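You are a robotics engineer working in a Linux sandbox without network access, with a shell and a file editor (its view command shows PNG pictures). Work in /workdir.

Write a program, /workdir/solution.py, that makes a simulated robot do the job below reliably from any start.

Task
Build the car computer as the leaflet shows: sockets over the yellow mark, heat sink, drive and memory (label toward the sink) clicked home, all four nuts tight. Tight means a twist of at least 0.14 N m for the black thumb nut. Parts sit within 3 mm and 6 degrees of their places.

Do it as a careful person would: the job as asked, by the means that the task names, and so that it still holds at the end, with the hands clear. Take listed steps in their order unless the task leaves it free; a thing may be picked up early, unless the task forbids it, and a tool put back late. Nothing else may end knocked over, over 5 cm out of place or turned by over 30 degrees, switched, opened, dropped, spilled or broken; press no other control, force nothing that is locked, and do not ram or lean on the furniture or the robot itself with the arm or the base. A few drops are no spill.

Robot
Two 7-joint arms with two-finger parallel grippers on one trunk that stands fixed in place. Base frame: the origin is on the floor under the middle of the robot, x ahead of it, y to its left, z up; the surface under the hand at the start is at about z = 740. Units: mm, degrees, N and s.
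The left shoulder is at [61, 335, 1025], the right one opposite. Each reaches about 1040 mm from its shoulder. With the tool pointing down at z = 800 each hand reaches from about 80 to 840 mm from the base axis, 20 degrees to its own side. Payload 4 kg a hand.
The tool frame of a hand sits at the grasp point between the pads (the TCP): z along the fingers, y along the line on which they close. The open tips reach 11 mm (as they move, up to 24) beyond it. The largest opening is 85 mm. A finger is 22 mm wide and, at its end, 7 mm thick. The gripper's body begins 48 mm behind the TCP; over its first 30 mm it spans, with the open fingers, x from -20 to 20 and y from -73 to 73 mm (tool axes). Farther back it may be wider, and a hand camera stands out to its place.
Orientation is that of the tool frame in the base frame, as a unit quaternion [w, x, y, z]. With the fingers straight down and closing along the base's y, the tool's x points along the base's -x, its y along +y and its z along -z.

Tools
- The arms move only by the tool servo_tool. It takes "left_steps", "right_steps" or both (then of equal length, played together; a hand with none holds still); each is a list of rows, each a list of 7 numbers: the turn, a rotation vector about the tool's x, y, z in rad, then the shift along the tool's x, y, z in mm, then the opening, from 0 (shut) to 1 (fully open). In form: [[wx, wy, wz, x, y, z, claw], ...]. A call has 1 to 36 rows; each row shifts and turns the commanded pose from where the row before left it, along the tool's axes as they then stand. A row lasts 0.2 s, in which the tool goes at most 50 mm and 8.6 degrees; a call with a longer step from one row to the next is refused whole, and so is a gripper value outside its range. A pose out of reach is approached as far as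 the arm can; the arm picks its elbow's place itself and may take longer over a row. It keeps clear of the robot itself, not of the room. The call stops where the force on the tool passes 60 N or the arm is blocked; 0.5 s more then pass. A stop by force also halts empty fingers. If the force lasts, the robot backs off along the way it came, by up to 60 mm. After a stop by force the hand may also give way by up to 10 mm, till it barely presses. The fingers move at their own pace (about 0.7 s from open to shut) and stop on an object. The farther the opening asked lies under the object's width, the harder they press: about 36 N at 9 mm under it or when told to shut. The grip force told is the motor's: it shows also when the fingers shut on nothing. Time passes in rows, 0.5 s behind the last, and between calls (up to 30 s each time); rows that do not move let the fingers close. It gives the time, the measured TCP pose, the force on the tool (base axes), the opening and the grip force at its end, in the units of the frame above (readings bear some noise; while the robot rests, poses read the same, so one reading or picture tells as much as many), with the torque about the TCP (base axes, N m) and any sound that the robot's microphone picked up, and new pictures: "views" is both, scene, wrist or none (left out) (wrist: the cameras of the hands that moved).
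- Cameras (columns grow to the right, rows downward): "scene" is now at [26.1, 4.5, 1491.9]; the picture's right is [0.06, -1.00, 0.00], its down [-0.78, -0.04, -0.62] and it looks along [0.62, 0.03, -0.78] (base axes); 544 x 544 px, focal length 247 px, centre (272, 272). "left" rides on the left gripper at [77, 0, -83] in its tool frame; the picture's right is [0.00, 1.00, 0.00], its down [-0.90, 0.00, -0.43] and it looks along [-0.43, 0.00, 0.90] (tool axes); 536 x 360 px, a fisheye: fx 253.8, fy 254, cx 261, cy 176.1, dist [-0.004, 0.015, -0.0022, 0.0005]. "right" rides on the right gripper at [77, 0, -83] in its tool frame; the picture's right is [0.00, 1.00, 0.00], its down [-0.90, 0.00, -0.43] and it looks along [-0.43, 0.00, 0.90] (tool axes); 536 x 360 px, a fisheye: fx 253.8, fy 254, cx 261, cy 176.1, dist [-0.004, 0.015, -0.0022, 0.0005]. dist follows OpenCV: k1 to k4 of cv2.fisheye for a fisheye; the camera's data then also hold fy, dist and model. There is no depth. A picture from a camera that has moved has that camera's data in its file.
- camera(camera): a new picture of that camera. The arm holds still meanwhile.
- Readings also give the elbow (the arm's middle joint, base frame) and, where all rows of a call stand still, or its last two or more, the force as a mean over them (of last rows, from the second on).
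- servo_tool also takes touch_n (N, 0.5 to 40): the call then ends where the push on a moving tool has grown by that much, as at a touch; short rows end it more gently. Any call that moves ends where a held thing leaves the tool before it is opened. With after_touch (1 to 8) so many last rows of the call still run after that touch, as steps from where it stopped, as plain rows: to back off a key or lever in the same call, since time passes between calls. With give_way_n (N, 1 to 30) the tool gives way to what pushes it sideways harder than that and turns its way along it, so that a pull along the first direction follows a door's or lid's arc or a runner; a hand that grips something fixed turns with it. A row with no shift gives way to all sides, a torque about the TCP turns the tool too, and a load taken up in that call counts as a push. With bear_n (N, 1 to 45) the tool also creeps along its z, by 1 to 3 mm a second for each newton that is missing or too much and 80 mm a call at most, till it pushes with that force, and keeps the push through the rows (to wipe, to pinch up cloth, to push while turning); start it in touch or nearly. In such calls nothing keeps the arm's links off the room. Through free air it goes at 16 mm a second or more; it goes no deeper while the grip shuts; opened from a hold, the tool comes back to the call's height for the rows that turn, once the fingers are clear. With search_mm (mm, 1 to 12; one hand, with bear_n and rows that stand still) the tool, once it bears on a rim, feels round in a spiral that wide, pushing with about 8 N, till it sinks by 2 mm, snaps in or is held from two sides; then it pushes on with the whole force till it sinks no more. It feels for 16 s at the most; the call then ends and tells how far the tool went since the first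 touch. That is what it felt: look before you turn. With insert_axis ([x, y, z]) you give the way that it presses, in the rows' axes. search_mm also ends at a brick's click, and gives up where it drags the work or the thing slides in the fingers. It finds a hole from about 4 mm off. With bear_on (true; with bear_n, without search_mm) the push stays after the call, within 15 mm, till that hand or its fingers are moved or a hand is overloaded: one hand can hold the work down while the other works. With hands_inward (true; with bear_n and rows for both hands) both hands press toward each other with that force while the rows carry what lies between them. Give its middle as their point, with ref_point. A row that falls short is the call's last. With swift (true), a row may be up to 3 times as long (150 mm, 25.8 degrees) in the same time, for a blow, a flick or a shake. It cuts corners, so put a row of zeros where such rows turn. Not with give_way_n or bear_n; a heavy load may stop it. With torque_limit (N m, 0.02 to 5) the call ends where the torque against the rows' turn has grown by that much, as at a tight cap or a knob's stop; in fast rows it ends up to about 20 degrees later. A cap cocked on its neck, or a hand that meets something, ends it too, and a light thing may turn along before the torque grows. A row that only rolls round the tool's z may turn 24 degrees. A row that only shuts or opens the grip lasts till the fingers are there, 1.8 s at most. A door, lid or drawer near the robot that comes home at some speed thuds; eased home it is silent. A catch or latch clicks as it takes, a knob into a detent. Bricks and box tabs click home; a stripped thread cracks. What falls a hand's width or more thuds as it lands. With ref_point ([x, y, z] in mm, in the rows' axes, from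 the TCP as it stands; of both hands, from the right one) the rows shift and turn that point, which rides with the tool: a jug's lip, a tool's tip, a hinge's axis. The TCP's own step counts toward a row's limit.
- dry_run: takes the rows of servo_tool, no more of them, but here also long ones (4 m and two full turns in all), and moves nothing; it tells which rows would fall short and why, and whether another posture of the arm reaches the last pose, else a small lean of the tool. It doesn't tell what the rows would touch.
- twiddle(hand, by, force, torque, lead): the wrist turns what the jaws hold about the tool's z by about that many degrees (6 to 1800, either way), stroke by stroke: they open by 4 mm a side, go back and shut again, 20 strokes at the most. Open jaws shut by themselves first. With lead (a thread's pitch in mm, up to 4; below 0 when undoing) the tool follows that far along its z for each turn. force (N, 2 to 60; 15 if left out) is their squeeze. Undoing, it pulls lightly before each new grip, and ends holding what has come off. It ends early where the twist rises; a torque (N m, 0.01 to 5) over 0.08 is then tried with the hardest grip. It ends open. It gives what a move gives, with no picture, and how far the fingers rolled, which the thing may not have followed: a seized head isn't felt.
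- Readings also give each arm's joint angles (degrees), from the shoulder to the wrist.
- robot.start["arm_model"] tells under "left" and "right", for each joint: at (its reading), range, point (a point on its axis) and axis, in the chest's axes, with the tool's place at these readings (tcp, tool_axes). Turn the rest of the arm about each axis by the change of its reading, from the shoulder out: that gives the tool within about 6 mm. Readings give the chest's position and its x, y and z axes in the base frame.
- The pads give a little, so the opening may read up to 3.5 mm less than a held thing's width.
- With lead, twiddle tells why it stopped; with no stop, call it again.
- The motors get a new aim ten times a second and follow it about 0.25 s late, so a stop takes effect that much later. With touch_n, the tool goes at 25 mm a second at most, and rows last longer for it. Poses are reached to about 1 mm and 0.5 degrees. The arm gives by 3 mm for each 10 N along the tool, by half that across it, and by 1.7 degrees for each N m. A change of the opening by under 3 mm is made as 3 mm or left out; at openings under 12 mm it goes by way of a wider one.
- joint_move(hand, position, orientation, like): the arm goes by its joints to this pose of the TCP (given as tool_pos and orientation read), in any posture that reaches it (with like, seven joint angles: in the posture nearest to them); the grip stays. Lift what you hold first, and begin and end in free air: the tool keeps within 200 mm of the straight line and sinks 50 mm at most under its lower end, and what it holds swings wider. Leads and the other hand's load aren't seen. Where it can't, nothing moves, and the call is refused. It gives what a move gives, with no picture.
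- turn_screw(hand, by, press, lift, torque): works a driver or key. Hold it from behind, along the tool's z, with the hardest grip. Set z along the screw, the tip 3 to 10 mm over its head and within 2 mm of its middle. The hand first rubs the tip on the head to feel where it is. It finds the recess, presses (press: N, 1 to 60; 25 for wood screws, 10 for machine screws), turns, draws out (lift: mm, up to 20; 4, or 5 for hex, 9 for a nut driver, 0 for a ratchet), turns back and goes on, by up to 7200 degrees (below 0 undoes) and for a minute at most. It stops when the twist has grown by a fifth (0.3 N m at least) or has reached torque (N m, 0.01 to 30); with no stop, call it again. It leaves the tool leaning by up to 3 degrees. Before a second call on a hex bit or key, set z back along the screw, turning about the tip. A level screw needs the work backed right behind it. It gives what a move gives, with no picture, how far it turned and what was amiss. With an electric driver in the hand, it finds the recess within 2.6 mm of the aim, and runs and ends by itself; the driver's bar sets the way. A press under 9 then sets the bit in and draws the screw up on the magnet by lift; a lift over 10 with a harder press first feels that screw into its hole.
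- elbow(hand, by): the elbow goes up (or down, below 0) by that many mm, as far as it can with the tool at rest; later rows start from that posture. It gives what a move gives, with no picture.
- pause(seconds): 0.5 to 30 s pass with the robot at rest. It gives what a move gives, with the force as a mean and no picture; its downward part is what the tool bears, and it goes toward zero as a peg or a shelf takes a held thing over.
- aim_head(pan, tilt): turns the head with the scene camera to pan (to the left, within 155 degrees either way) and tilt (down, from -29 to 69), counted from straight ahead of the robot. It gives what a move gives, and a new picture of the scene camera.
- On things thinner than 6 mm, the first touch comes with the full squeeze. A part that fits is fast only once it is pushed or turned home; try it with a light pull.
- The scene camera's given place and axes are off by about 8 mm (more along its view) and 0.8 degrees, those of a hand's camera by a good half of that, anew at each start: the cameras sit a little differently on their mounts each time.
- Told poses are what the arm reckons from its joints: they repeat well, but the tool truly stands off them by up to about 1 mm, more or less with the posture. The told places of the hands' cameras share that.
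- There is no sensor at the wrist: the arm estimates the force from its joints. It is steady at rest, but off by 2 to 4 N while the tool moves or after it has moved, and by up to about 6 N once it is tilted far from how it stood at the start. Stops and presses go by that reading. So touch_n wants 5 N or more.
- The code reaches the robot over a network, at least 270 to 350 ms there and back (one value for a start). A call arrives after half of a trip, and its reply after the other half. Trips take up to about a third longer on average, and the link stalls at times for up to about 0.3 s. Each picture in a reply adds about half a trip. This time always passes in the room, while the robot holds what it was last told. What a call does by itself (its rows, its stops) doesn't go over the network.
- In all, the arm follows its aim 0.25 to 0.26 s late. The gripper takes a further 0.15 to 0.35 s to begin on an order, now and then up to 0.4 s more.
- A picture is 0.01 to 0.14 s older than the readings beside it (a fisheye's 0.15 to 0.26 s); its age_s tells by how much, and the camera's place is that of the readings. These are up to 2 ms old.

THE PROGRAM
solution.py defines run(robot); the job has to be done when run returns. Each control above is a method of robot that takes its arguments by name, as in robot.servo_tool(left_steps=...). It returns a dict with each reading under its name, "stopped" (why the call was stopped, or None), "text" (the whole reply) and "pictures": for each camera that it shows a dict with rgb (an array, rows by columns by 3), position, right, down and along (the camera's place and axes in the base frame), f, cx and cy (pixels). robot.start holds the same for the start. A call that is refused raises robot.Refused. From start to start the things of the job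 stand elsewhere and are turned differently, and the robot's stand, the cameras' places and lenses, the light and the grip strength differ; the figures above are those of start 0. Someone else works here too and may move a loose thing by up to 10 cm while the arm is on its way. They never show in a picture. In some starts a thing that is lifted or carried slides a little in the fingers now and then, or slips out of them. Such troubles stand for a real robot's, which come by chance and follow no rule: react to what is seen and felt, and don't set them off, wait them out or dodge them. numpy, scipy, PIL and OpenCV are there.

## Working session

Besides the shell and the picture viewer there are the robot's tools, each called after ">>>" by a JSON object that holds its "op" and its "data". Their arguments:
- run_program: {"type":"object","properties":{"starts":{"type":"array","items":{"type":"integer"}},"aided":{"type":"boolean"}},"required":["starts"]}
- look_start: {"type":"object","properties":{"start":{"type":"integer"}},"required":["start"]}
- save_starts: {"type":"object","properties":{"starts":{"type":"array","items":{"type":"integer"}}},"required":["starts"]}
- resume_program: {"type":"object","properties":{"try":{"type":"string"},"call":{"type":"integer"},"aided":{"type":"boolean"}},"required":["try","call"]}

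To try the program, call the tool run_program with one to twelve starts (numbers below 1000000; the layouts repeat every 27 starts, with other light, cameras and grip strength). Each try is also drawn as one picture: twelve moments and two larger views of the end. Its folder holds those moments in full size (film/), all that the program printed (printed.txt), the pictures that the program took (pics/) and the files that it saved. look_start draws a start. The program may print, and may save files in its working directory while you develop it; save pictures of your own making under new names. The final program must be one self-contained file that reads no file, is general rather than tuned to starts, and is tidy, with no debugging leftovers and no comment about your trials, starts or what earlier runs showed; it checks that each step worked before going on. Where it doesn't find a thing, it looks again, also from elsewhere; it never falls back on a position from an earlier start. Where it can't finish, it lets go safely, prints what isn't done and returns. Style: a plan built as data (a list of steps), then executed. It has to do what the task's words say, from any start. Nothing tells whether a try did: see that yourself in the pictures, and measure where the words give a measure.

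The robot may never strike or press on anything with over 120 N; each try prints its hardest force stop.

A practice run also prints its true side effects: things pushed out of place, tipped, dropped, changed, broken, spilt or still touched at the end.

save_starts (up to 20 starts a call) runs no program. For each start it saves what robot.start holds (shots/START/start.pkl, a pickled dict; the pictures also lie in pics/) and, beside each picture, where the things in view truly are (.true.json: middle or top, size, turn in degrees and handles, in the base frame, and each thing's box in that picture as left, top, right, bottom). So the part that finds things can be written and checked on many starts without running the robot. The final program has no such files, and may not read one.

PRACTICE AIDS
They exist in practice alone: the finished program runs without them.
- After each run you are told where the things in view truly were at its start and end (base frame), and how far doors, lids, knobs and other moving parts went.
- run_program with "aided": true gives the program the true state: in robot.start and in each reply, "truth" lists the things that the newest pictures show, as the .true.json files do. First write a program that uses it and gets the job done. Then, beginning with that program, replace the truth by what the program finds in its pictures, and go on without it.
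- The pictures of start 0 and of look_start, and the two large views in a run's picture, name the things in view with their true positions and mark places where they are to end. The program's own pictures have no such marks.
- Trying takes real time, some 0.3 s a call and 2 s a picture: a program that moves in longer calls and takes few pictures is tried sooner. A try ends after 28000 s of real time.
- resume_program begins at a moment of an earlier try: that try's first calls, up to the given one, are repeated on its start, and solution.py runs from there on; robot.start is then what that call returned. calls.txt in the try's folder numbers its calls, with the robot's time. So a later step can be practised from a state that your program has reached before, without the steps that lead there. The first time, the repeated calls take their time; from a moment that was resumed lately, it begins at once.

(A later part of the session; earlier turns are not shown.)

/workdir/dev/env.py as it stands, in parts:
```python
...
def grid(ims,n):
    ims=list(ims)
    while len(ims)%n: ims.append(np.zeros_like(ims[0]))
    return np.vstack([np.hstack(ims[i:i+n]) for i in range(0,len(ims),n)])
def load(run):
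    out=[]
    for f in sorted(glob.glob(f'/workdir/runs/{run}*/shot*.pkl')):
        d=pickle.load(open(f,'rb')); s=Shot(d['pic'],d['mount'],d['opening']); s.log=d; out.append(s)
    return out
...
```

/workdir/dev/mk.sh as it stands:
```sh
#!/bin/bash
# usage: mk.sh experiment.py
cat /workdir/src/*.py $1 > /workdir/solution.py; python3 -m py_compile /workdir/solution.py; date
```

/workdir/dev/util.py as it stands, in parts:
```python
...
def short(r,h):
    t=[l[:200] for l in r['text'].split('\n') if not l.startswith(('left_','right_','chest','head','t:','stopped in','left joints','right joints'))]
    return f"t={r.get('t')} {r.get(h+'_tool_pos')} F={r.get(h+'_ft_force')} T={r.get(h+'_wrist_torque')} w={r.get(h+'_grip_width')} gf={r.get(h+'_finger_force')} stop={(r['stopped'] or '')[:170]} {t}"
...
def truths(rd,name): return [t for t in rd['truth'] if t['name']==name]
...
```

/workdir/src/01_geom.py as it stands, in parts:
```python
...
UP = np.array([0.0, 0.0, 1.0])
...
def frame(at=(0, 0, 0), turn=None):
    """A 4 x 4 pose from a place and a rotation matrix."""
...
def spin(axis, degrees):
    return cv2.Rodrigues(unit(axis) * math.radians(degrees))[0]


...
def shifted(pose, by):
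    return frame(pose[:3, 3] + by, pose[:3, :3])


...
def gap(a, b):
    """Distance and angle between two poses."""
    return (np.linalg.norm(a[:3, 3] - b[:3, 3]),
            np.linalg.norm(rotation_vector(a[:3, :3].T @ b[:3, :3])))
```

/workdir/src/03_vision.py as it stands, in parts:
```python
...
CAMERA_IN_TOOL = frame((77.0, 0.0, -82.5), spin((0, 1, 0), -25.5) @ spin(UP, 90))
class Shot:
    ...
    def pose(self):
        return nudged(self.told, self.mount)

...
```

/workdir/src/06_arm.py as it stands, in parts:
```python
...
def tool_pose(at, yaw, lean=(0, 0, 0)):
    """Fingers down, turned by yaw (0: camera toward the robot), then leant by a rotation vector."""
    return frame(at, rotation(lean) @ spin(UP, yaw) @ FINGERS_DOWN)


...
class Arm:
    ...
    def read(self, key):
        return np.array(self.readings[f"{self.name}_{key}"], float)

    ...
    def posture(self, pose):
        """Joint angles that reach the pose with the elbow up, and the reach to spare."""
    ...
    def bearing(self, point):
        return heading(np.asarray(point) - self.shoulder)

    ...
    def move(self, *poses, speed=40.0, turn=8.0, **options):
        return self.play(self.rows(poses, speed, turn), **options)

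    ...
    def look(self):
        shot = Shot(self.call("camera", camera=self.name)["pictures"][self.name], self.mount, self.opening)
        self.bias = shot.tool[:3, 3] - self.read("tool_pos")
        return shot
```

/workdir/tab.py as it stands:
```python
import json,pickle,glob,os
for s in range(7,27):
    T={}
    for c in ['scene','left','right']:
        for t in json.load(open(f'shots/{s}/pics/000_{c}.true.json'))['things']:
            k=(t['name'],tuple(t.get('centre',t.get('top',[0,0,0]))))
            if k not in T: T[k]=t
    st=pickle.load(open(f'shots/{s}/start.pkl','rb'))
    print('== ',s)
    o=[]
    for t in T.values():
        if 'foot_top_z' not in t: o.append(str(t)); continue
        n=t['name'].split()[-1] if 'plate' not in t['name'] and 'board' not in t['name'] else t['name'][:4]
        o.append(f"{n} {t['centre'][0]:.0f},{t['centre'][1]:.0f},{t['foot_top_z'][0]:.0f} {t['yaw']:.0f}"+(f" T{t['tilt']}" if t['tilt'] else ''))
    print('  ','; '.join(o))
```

View /workdir/v/a.png

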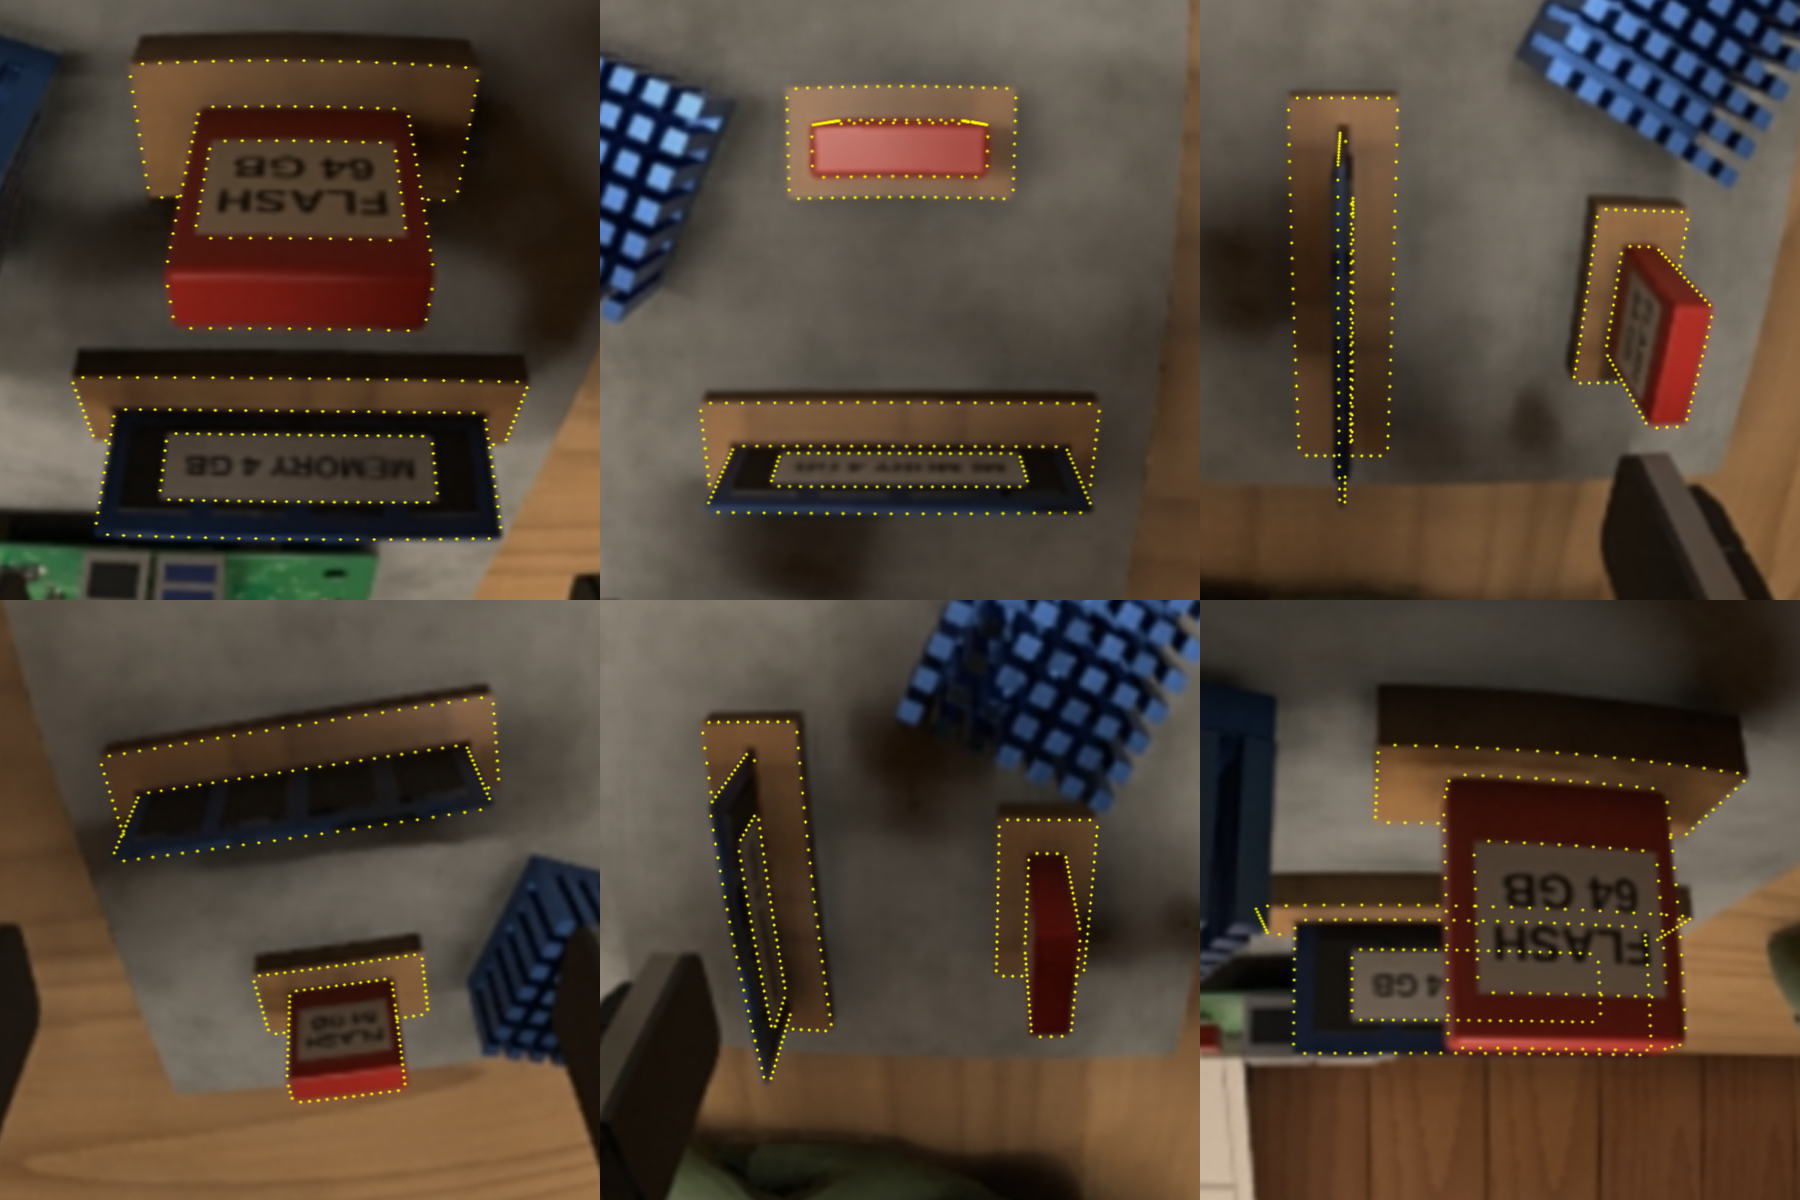

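```bash
cd /workdir; cat > dev/t.py <<'E'
exec(open('/workdir/dev/env.py').read())
V=pickle.load(open('runs/006_start3/views.pkl','rb'))
pics=[[x for x in v if isinstance(x,dict) and 'rgb' in x][0] for v in V]
for i,p in enumerate(pics): print(i,V[i][0] if isinstance(V[i][0],str) else '',p['position'],p['along'])
cv2.imwrite('v/a.png',grid([np.asarray(p['rgb'])[:,:,::-1] for p in pics[:12]],3))
E
python3 dev/t.py; sed -i 's/range(7,27)/range(27)/' tab.py; python3 tab.py | grep -v shorts | cut -c1-10 | head -3;  python3 tab.py | sed "s/; {'name': 'green work shorts.*//" | cut -c1-460 | paste - - 
```

```text
0  [637.  -90.5 982.8] [-0.4262 -0.0016 -0.9047]
1  [637.  -90.5 982.9] [-0.4262 -0.0016 -0.9047]
2  [637.  -90.5 982.9] [-0.4262 -0.0016 -0.9047]
3  [637.  -90.5 982.9] [-0.4262 -0.0016 -0.9047]
4  [637.  -90.5 982.9] [-0.4262 -0.0016 -0.9047]
5  [637.  -90.5 982.9] [-0.4262 -0.0016 -0.9047]
6  [604.2 -80.6 880. ] [-0.3336  0.272  -0.9026]
7  [604.1 -80.8 930.7] [-0.338   0.2704 -0.9015]
8  [676.9 -12.2 933.7] [-0.4227 -0.0444 -0.9052]
9  [677.8 -12.7 880.1] [-0.4334 -0.0376 -0.9004]
==  0
   comp 63
==  1
==  0	   comp 638,22,752 -90; main 722,222,762 -90; top  723,-178,762 -90; spacer 546,-3,752 -9; spacer 478,-151,740 70; spacer 505,-139,740 175; spacer 625,-260,752 30; sink 606,346,740 -87; card 618,267,753 -90; drive 558,267,753 -90; nut 505,-37,740 61; nut 523,-185,752 -51; nut 575,-252,752 32; nut 527,-272,752 21; grey 658,22,740 -90
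==  1	   comp 678,-69,752 28; main 791,138,762 -90; top  790,-262,762 -90; spacer 530,-161,740 -26; spacer 660,-394,740 -157; spacer 517,-268,740 159; spacer 700,-392,740 10; sink 627,126,752 154; card 686,183,753 -90; drive 626,183,753 -90; nut 544,-261,740 -89 T180; nut 544,-216,740 103; nut 617,-430,740 -104; nut 586,-352,752 138
==  2	   comp 594,17,752 -91; main 682,216,762 -91; top  676,-184,762 -91; spacer 447,-26,740 6; spacer 500,-151,752 -124; spacer 466,28,740 20; spacer 499,-98,752 -134; sink 646,326,740 -3 T36; card 578,263,753 -91; drive 518,263,753 -91; nut 502,-3,752 88; nut 437,-160,740 -43; nut 516,-236,752 45; nut 428,-231,740 3; grey 614,17,740 -91
==  3	   comp 588,22,752 -90; main 672,222,762 -90; top  673,-178,762 -90; spacer 510,-130,752 116; spacer 431,-29,740 -175; spacer 440,32,738 -88 T90; spacer 435,-87,740 -145; sink 502,334,740 -135 T20; card 568,267,753 -90; drive 508,267,753 -90; nut 570,-296,740 -33; nut 433,-191,740 140; nut 501,-298,740 -121; nut 450,-322,740 -29; grey 608,22,740 -90; leaflet 874,28,740 -92
==  4	   comp 648,-83,752 -91; main 738,115,762 -91; top  728,-285,762 -91; spacer 461,-220,740 120; spacer 498,-281,740 175; spacer 528,-177,752 57; spacer 575,-285,752 -108; sink 633,34,752 4; card 634,162,753 -91; drive 574,164,753 -91; nut 535,-134,752 60; nut 477,-73,740 -128; nut 468,-331,740 107; nut 538,-390,735 104 T38; grey 668,-84,740 -91
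==  5	   comp 588,22,752 -90; main 672,222,762 -90; top  673,-178,762 -90; spacer 460,-130,740 179; spacer 476,-59,752 -43; spacer 501,-190,752 -55; spacer 452,-182,740 -10; sink 593,347,740 -128 T14; card 568,267,753 -90; drive 508,267,753 -90; nut 431,-84,740 58; nut 430,28,740 -94 T180; nut 530,-297,740 -2; nut 433,-261,740 137; grey 608,22,740 -90
==  6	   comp 588,22,752 -90; main 672,222,762 -90; top  673,-178,762 -90; spacer 415,-128,740 -139; spacer 502,-190,752 -109; spacer 470,-139,752 -119; spacer 540,-127,752 104; sink 616,334,740 -25 T21; card 568,267,753 -90; drive 508,267,753 -90; nut 451,31,740 -75; nut 454,-29,740 50; nut 526,-337,740 -163; nut 457,-197,740 -118; grey 608,22,740 -90; leaflet 873,14,740 -90
==  7	   comp 588,22,752 -90; main 672,222,762 -90; top  673,-178,762 -90; spacer 424,-41,740 156; spacer 565,-294,740 -180; spacer 442,-159,740 -49; spacer 414,-69,740 -66; sink 426,186,740 130; card 568,267,753 -90; drive 508,267,753 -90; nut 451,-108,740 -170; nut 440,-6,740 -93; nut 454,-240,740 107; nut 543,-246,752 -113; grey 608,22,740 -90
==  8	   comp 588,22,752 -90; main 672,222,762 -90; top  673,-178,762 -90; spacer 435,-15,740 174; spacer 441,18,740 -97; spacer 487,-1,752 -162; spacer 444,-162,740 112; sink 509,318,752 13; card 568,267,753 -90; drive 508,267,753 -90; nut 611,-305,736 134 T90; nut 469,-124,752 115; nut 475,-245,752 -69; nut 428,-248,740 -69
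==  9	   comp 588,22,752 -90; main 672,222,762 -90; top  673,-178,762 -90; spacer 545,-136,752 38; spacer 490,18,752 -179; spacer 412,-193,740 -94; spacer 594,-304,738 178 T90; sink 516,338,740 23 T18; card 568,267,753 -90; drive 508,267,753 -90; nut 497,-141,752 92; nut 451,-73,740 163; nut 547,-296,740 -126; nut 531,-200,752 -73; grey 608,22,740 -90
==  10	   comp 676,26,752 -7; main 772,222,762 -90; top  773,-178,762 -90; spacer 556,-144,740 -66; spacer 515,-51,740 -157; spacer 518,-104,740 118; spacer 692,-138,752 118; sink 615,211,752 -54; card 668,267,753 -90; drive 608,267,753 -90; nut 613,-112,752 8; nut 545,5,740 158; nut 557,-251,740 -35; nut 653,-323,740 96 T180; grey 708,22,740 -90
==  11	   comp 638,-28,752 -90; main 722,172,762 -90; top  723,-228,762 -90; spacer 549,-28,752 18; spacer 625,-303,752 -97; spacer 482,-233,740 -34; spacer 491,-145,740 -170; sink 472,204,740 139; card 618,217,753 -90; drive 558,217,753 -90; nut 482,-104,740 -29; nut 538,-113,752 -132; nut 536,-253,752 159; nut 519,-346,740 2
==  12	   comp 638,22,752 -90; main 722,222,762 -90; top  723,-178,762 -90; spacer 605,-130,752 -136; spacer 530,-58,752 28; spacer 498,-136,740 170; spacer 640,-305,740 80; sink 575,142,752 -24; card 618,267,753 -90; drive 558,267,753 -90; nut 497,-58,740 -174; nut 493,11,740 -56; nut 570,-302,740 -31; nut 523,-254,752 123; grey 658,22,740 -90
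==  13	   comp 638,22,752 -90; main 722,222,762 -90; top  723,-178,762 -90; spacer 492,-118,738 91 T90; spacer 584,-115,752 -171; spacer 526,-192,752 29; spacer 544,-46,752 -139; sink 502,133,740 145 T17; card 618,267,753 -90; drive 558,267,753 -90; nut 470,-136,740 89; nut 466,-76,740 -138; nut 523,-339,740 -156; nut 583,-210,752 -77; grey 658,22,740 -90
==  14	   comp 640,-28,752 -90; main 724,172,762 -90; top  726,-228,762 -90; spacer 511,-71,740 -161; spacer 490,-150,740 -143; spacer 528,-211,752 117; spacer 619,-164,752 127; sink 496,134,740 26 T21; card 620,217,753 -90; drive 560,216,753 -90; nut 470,-112,740 49; nut 574,-226,752 154; nut 510,-257,740 -76; nut 472,-328,740 55
==  15	   comp 588,22,752 -90; main 672,222,762 -90; top  673,-178,762 -90; spacer 591,-209,752 -118; spacer 409,-120,740 -43; spacer 476,-49,752 -73; spacer 432,22,740 -145; sink 458,252,740 -6 T35; card 568,267,753 -90; drive 508,267,753 -90; nut 420,-81,740 -157; nut 438,-15,740 -58; nut 546,-302,740 140; nut 493,-319,740 -75; grey 608,22,740 -90
==  16	   comp 596,12,752 -90; main 679,212,762 -90; top  682,-188,762 -90; spacer 449,-42,740 -31; spacer 540,-151,752 28; spacer 488,-54,752 -93; spacer 552,-113,752 164; sink 421,227,740 121; card 574,257,753 -90; drive 514,256,753 -90; nut 569,-210,752 91; nut 448,-187,740 45; nut 517,-208,752 -90; nut 447,-298,740 15; grey 616,12,740 -90
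==  17	   comp 688,22,752 -90; main 772,222,762 -90; top  773,-178,762 -90; spacer 562,-95,740 -158; spacer 674,-305,740 35; spacer 540,-202,738 100 T90; spacer 533,-142,740 -153; sink 577,172,752 18; card 668,267,753 -90; drive 608,267,753 -90; nut 518,-83,740 2; nut 508,-178,740 -95; nut 624,-232,752 25; nut 581,-295,740 -68
==  18	   comp 588,22,752 -90; main 672,222,762 -90; top  673,-178,762 -90; spacer 566,-292,740 -87; spacer 433,-43,740 130; spacer 411,-193,740 76; spacer 459,-45,740 -87; sink 451,156,740 87 T23; card 568,267,753 -90; drive 508,267,753 -90; nut 587,-110,752 134; nut 581,-249,752 -45; nut 507,-225,752 -139; nut 505,-295,740 -111; grey 608,22,740 -90
==  19	   comp 599,8,752 88; main 672,222,762 -90; top  673,-178,762 -90; spacer 477,21,752 -128; spacer 487,-124,752 -164; spacer 443,1,740 98; spacer 592,-162,752 -32; sink 556,153,752 77; card 568,267,753 -90; drive 508,267,753 -90; nut 586,-115,752 152; nut 416,-74,740 -108; nut 512,-308,740 73; nut 553,-292,740 64; grey 608,22,740 -90
==  20	   comp 459,31,739 -83 T8; main 672,222,762 -90; top  673,-178,762 -90; spacer 596,-83,752 -73; spacer 507,-156,752 180; spacer 491,-123,752 102; spacer 561,-270,752 29; sink 433,203,740 -46; card 568,267,753 -90; drive 508,267,753 -90; nut 538,-112,752 -10; nut 435,-142,740 -164; nut 466,-294,735 144 T90; nut 481,-325,740 138; grey 608,22,740 -90
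==  21	   comp 594,13,752 -89; main 676,214,762 -89; top  681,-186,762 -89; spacer 433,-59,740 -127; spacer 464,-116,740 -44; spacer 581,-311,738 1 T90; spacer 438,-174,740 72; sink 442,134,740 -45; card 571,257,753 -89; drive 511,257,753 -89; nut 478,-6,752 -114; nut 543,-108,752 -50; nut 556,-335,740 -51; nut 429,-253,740 162; grey 614,13,740 -89
==  22	   comp 638,-28,752 -90; main 722,172,762 -90; top  723,-228,762 -90; spacer 472,-172,740 -12; spacer 525,-22,752 1; spacer 493,-76,740 -78; spacer 491,-228,738 86 T90; sink 524,106,752 -94; card 618,217,753 -90; drive 558,217,753 -90; nut 524,-153,752 107; nut 590,-170,752 -178; nut 483,-298,740 33; nut 495,-377,740 15; grey 658,-28,740 -90
==  23	   comp 688,-78,752 -90; main 772,122,762 -90; top  773,-278,762 -90; spacer 645,-185,752 35; spacer 545,-253,740 -35; spacer 663,-252,752 115; spacer 604,-268,752 126; sink 670,41,752 89; card 668,167,753 -90; drive 608,167,753 -90; nut 535,-109,740 -13; nut 533,-157,740 -79 T180; nut 583,-320,752 -2; nut 535,-416,740 -180; grey 708,-78,740 -90
==  24	   comp 588,22,752 -90; main 672,222,762 -90; top  673,-178,762 -90; spacer 428,3,740 96; spacer 558,-122,752 -114; spacer 559,-152,752 -119; spacer 462,-175,740 -114; sink 428,257,740 -45; card 568,267,753 -90; drive 508,267,753 -90; nut 575,-275,752 79; nut 471,13,752 -167; nut 519,-290,740 163; nut 447,-290,740 14; grey 608,22,740 -90
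==  25	   comp 607,-83,752 161; main 722,122,762 -90; top  723,-278,762 -90; spacer 638,-322,752 30; spacer 533,-286,752 -147; spacer 484,-239,740 80; spacer 500,-278,740 -135; sink 543,104,752 -50; card 618,167,753 -90; drive 558,167,753 -90; nut 628,-377,752 -178; nut 519,-206,752 146; nut 583,-306,752 100; nut 557,-409,740 135 T180; grey 658,-78,740 -90
==  26	   comp 638,-28,752 -90; main 722,172,762 -90; top  723,-228,762 -90; spacer 571,-188,752 -155; spacer 622,-141,752 -67; spacer 493,-115,740 54; spacer 489,-153,738 -90 T90; sink 492,140,740 48 T14; card 618,217,753 -90; drive 558,217,753 -90; nut 537,-76,752 -116; nut 613,-356,740 -36; nut 591,-251,752 4; nut 463,-266,740 0; grey 658,-28,740 -90
```

View /workdir/v/a.png

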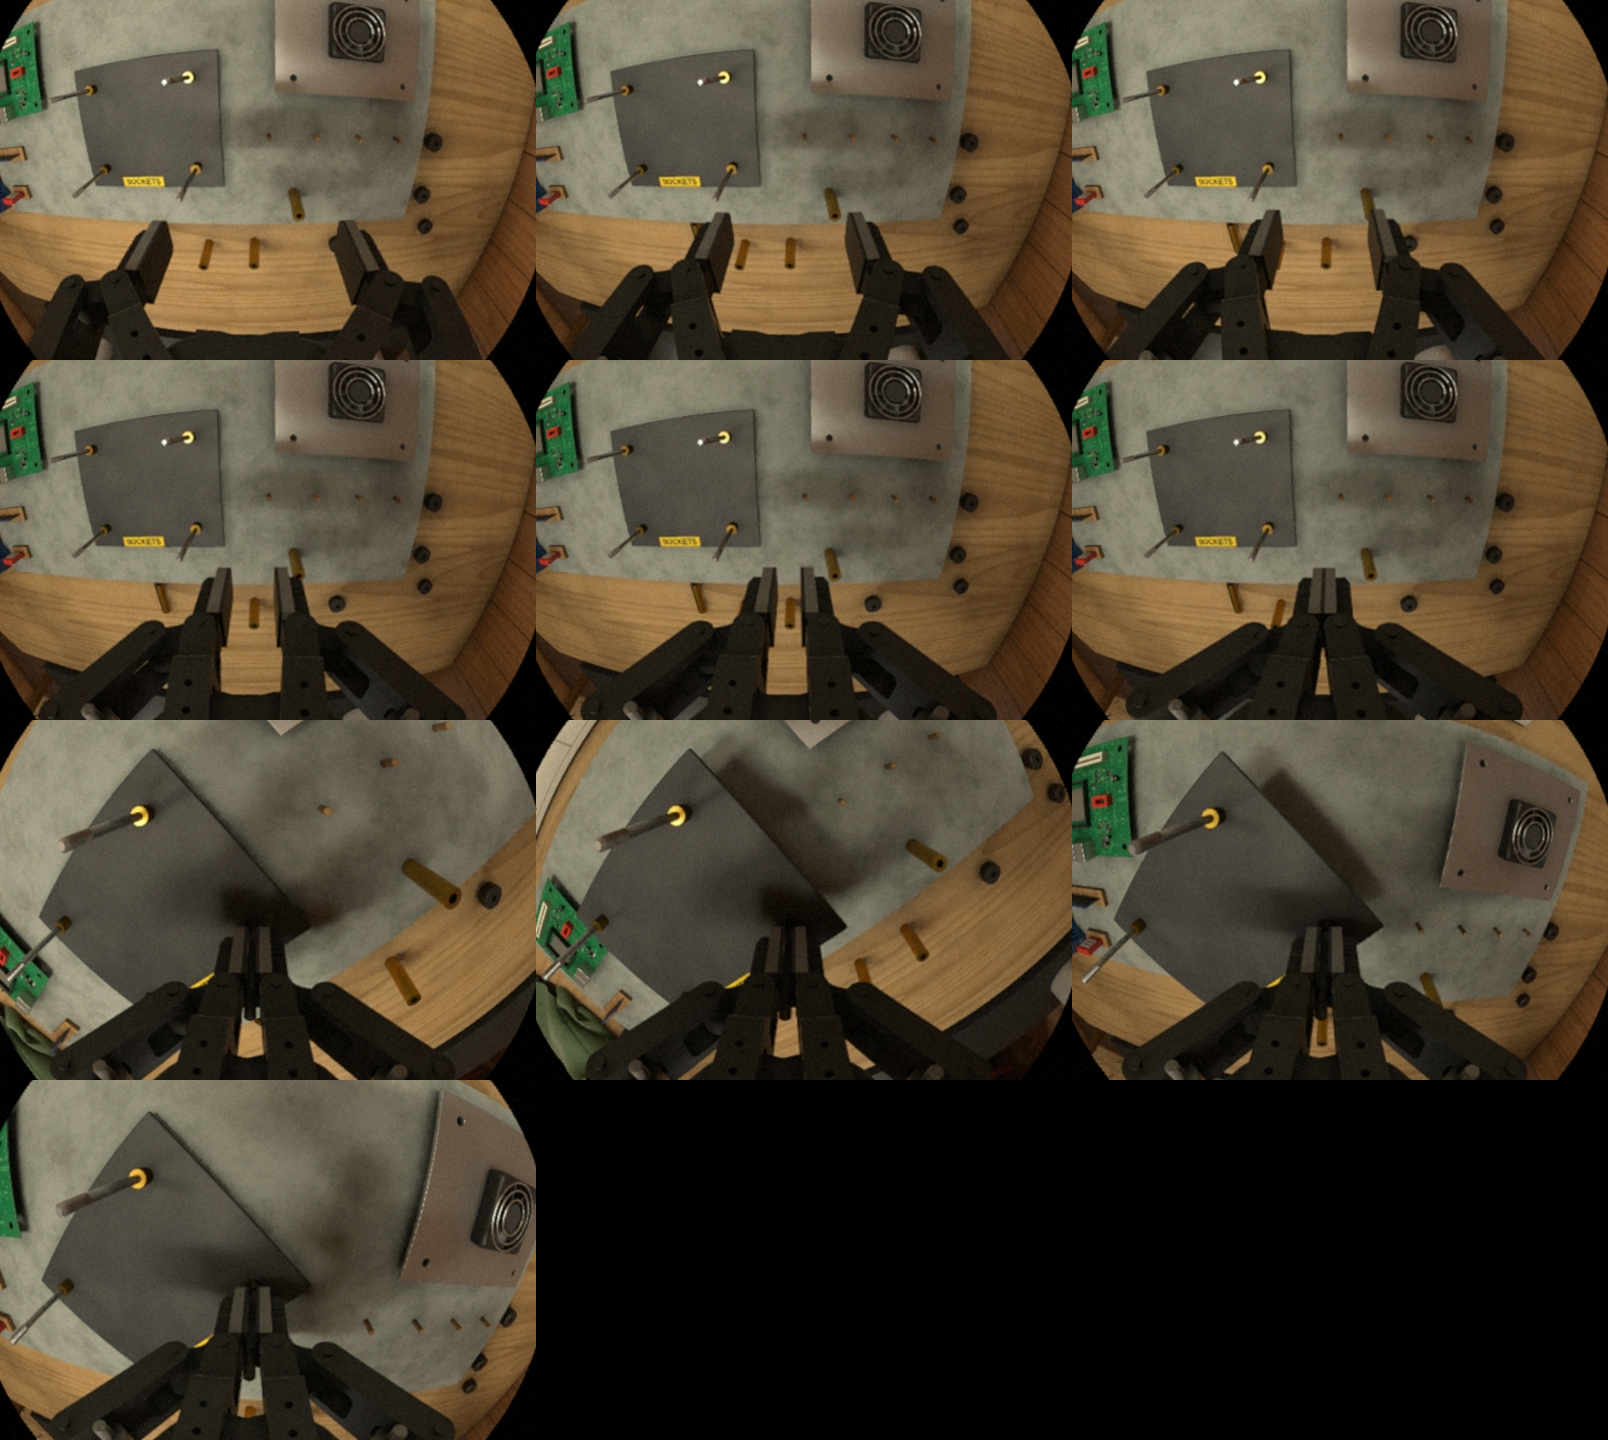

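```bash
cd /workdir; cat > dev/e6.py <<'E'
def vp(target,dist,yaw,pitch=0,roll=0):
    p=tool_pose((0,0,0),yaw)@frame(turn=spin((1,0,0),roll)@spin((0,1,0),pitch)); c=p@CAMERA_IN_TOOL
    d=c[:3,:3]@np.array([0,math.sin(math.radians(-8)),math.cos(math.radians(-8))])
    return shifted(p,np.array(target)-dist*d-c[:3,3])
def reachable(A,target,dist,dy,pitch,roll=0):
    b=A.bearing(target); across=spin(UP,b)[:,1]
    for lean in (0,8,16,24,32):
        p=vp(target,dist,b+180+dy,pitch,roll)
        p=frame(target,spin(across,-lean))@frame(-np.array(target))@p
        if A.posture(p)[1]>30: return p
def go(A,v,safe=900):
    if np.linalg.norm(v[:2,3]-A.pose[:2,3])>100 and min(v[2,3],A.pose[2,3])<safe: r=A.move(shifted(A.pose,max(0,safe-A.pose[2,3])*UP),shifted(v,max(0,safe-v[2,3])*UP),v,speed=48,turn=8.4)
    else: r=A.move(v,speed=48,turn=8.4)
    if r['stopped'] or gap(A.pose,v)[0]>3: print('OFF',gap(A.pose,v),short(r,A.name),A.read('joint angles'),A.posture(v))
def run(robot):
    rd=dict(robot.start); L=Arm(robot,'left',rd); R=Arm(robot,'right',rd); T=dict(rd)
    pickle.dump(T['truth'],open('truth.pkl','wb'))
    base=np.array(truths(T,'computer base plate')[0]['centre'],float)-[0,0,15]
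    R.move(tool_pose((430,-380,1000),200))
    for A in (L,R):
        for x,y in ((420,300),(570,300),(720,300),(720,80),(570,80),(420,80)):
            t=np.array([x,A.side*y,745.]); go(A,reachable(A,t,280,0,8)); A.look('survey')
        for dy,pitch,roll in ((0,0,0),(70,-10,0),(130,-15,0),(30,0,20),(-30,0,-20),(-70,-10,0),(-130,-15,0)):
            v=reachable(A,base,210,dy,pitch,roll)
            if v is None: print('no view',dy); continue
            go(A,v); A.look('cal')
        names=['main board','blue memory card','red flash drive','blue heat sink'] if A is L else ['top plate with fan','brass spacer','black thumb nut']
        for n in names:
            for t in sorted(truths(T,n),key=lambda t:t['centre'][1]):
                for dy,pitch in ((-40,-8),(40,-8)):
                    v=reachable(A,np.array(t['centre'],float),185,dy,pitch)
                    if v is None: print('no view',n); continue
                    go(A,v,880); A.look(n)
        go(A,tool_pose((430,A.side*380,1000),180))
    print('done',rd['t'])
E
python3 - <<'E'
import re
s=open('/workdir/dev/util.py').read()
print(s.count('pickle.dump'))
E
cat > dev/t.py <<'E'
exec(open('/workdir/dev/env.py').read())
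exec(open('/workdir/dev/e6.py').read())
import pickle
class Rb: start=pickle.load(open('shots/1/start.pkl','rb'))
L=Arm(Rb,'left',Rb.start)
for x,y in ((420,300),(570,300),(720,300),(720,80),(570,80),(420,80)):
    p=reachable(L,np.array([x,y,745.]),280,0,8); print(p[:3,3].round(),(p@CAMERA_IN_TOOL)[:3,3].round(),p[:3,2].round(2),L.posture(p)[0].round(),L.posture(p)[1])
for t in ((678,-69,774),(588,22,774)):
  for dy,pitch,roll in ((0,0,0),(70,-10,0),(130,-15,0),(30,0,20),(-30,0,-20),(-70,-10,0),(-130,-15,0)):
    p=reachable(L,np.array(t,float),210,dy,pitch,roll); print(p[:3,3].round(),(p@CAMERA_IN_TOOL)[:3,3].round(),p[:3,2].round(2),L.posture(p)[0].round(),L.posture(p)[1])
for t in ((791,138,771),(430,0,747)):
  for dy,pitch in ((-40,-8),(40,-8)):
    p=reachable(L,np.array(t,float),185,dy,pitch); print(p[:3,3].round(),(p@CAMERA_IN_TOOL)[:3,3].round(),p[:3,2].round(2),L.posture(p)[0].round(),L.posture(p)[1])
E
python3 dev/t.py; dev/mk.sh "dev/util.py dev/e6.py"
```

```text
2
[402. 302. 929.] [ 466.  295. 1021.] [ 0.14 -0.01 -0.99] [  6.   8.   0. 123.  -0.  41.   0.] 369.5960870813414
[551. 301. 929.] [ 616.  297. 1021.] [ 0.14 -0.01 -0.99] [ 4. 26.  0. 97. -0. 50.  0.] 239.841947001964
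[701. 301. 929.] [ 766.  298. 1021.] [ 0.14 -0.01 -0.99] [ 3. 45.  0. 62.  0. 66. -0.] 101.11447886065537
[703.  87. 929.] [ 763.   63. 1021.] [ 0.13 -0.05 -0.99] [21. 52.  0. 46.  0. 74. -0.] 56.798459664229085
[553.  88. 929.] [ 611.   59. 1021.] [ 0.12 -0.06 -0.99] [27. 33.  0. 84. -0. 55.  0.] 185.64559327853772
[405.  91. 929.] [ 458.   53. 1021.] [ 0.11 -0.08 -0.99] [ 35.  18.   0. 109.  -0.  45.   0.] 301.88873467662813
[653. -52. 889.] [707. -88. 981.] [ 0.12 -0.08 -0.99] [33. 57.  0. 43. -0. 72.  0.] 49.35895337844886
[656. -47. 888.] [712.  18. 962.] [ 0.09 -0.25 -0.96] [ 28.  54.   0.  52. -12.  63. -59.] 71.88483487954318
[676. -52. 891.] [665.  43. 951.] [ 0.03 -0.26 -0.97] [  27.   61.    0.   37.  -13.   75. -121.] 36.194314224784875
[624. -83. 878.] [667. -95. 982.] [ 0.35  0.12 -0.93] [ 45.  55.   0.  53.  22.  64. -54.] 75.9925134104318
[669. -13. 878.] [697. -48. 982.] [ 0.03 -0.37 -0.93] [ 21.  55.   0.  53. -22.  64.  54.] 75.99251341043157
[649. -58. 888.] [ 612. -135.  962.] [ 0.27  0.02 -0.96] [38. 54.  0. 52. 12. 63. 59.] 71.88483487954318
[662. -74. 891.] [ 570. -102.  951.] [ 0.25  0.07 -0.97] [ 40.  61.   0.  37.  13.  75. 121.] 36.19431422478499
[576.  29. 892.] [642. -10. 974.] [ 0.  0. -1.] [31. 47.  0. 64.  0. 69.  0.] 110.64802101887028
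[593.  26. 892.] [663.  83. 960.] [-0.13 -0.11 -0.98] [ 26.  52.   0.  53.  -9.  79. -63.] 76.04709201200399
[585.  39. 891.] [570. 133. 951.] [ 0.04 -0.26 -0.97] [  23.   42.    0.   77.  -16.   54. -114.] 155.58672921575214
[574. -18. 885.] [650. -47. 962.] [ 0.    0.34 -0.94] [ 42.  63.   0.  34.  15.  96. -41.] 31.75723795688441
[616.  54. 885.] [679.   0. 962.] [-0.3  -0.17 -0.94] [ 20.  63.   0.  34. -15.  96.  41.] 31.757237956884296
[587.  15. 892.] [570. -73. 960.] [ 0.03  0.17 -0.98] [36. 52.  0. 53.  9. 79. 63.] 76.04709201200387
[572.  16. 891.] [481. -15. 951.] [ 0.24  0.09 -0.97] [ 38.  42.   0.  77.  16.  54. 114.] 155.58672921575203
[761. 151. 862.] [790.  85. 948.] [ 0.19  0.04 -0.98] [17. 60.  0. 43.  6. 68. 36.] 49.438573707302226
[758. 141. 862.] [817. 184. 948.] [ 0.14 -0.13 -0.98] [ 13.  60.   0.  43.  -6.  68. -36.] 49.43857370730211
[429.   8. 843.] [441. -79. 914.] [-0.02  0.14 -0.99] [45. 41.  0. 87.  6. 59. 34.] 194.87587896713114
[422.   0. 843.] [510.  -3. 914.] [-0.14  0.01 -0.99] [ 40.  41.   0.  87.  -6.  59. -34.] 194.87587896713114
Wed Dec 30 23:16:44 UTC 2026
```

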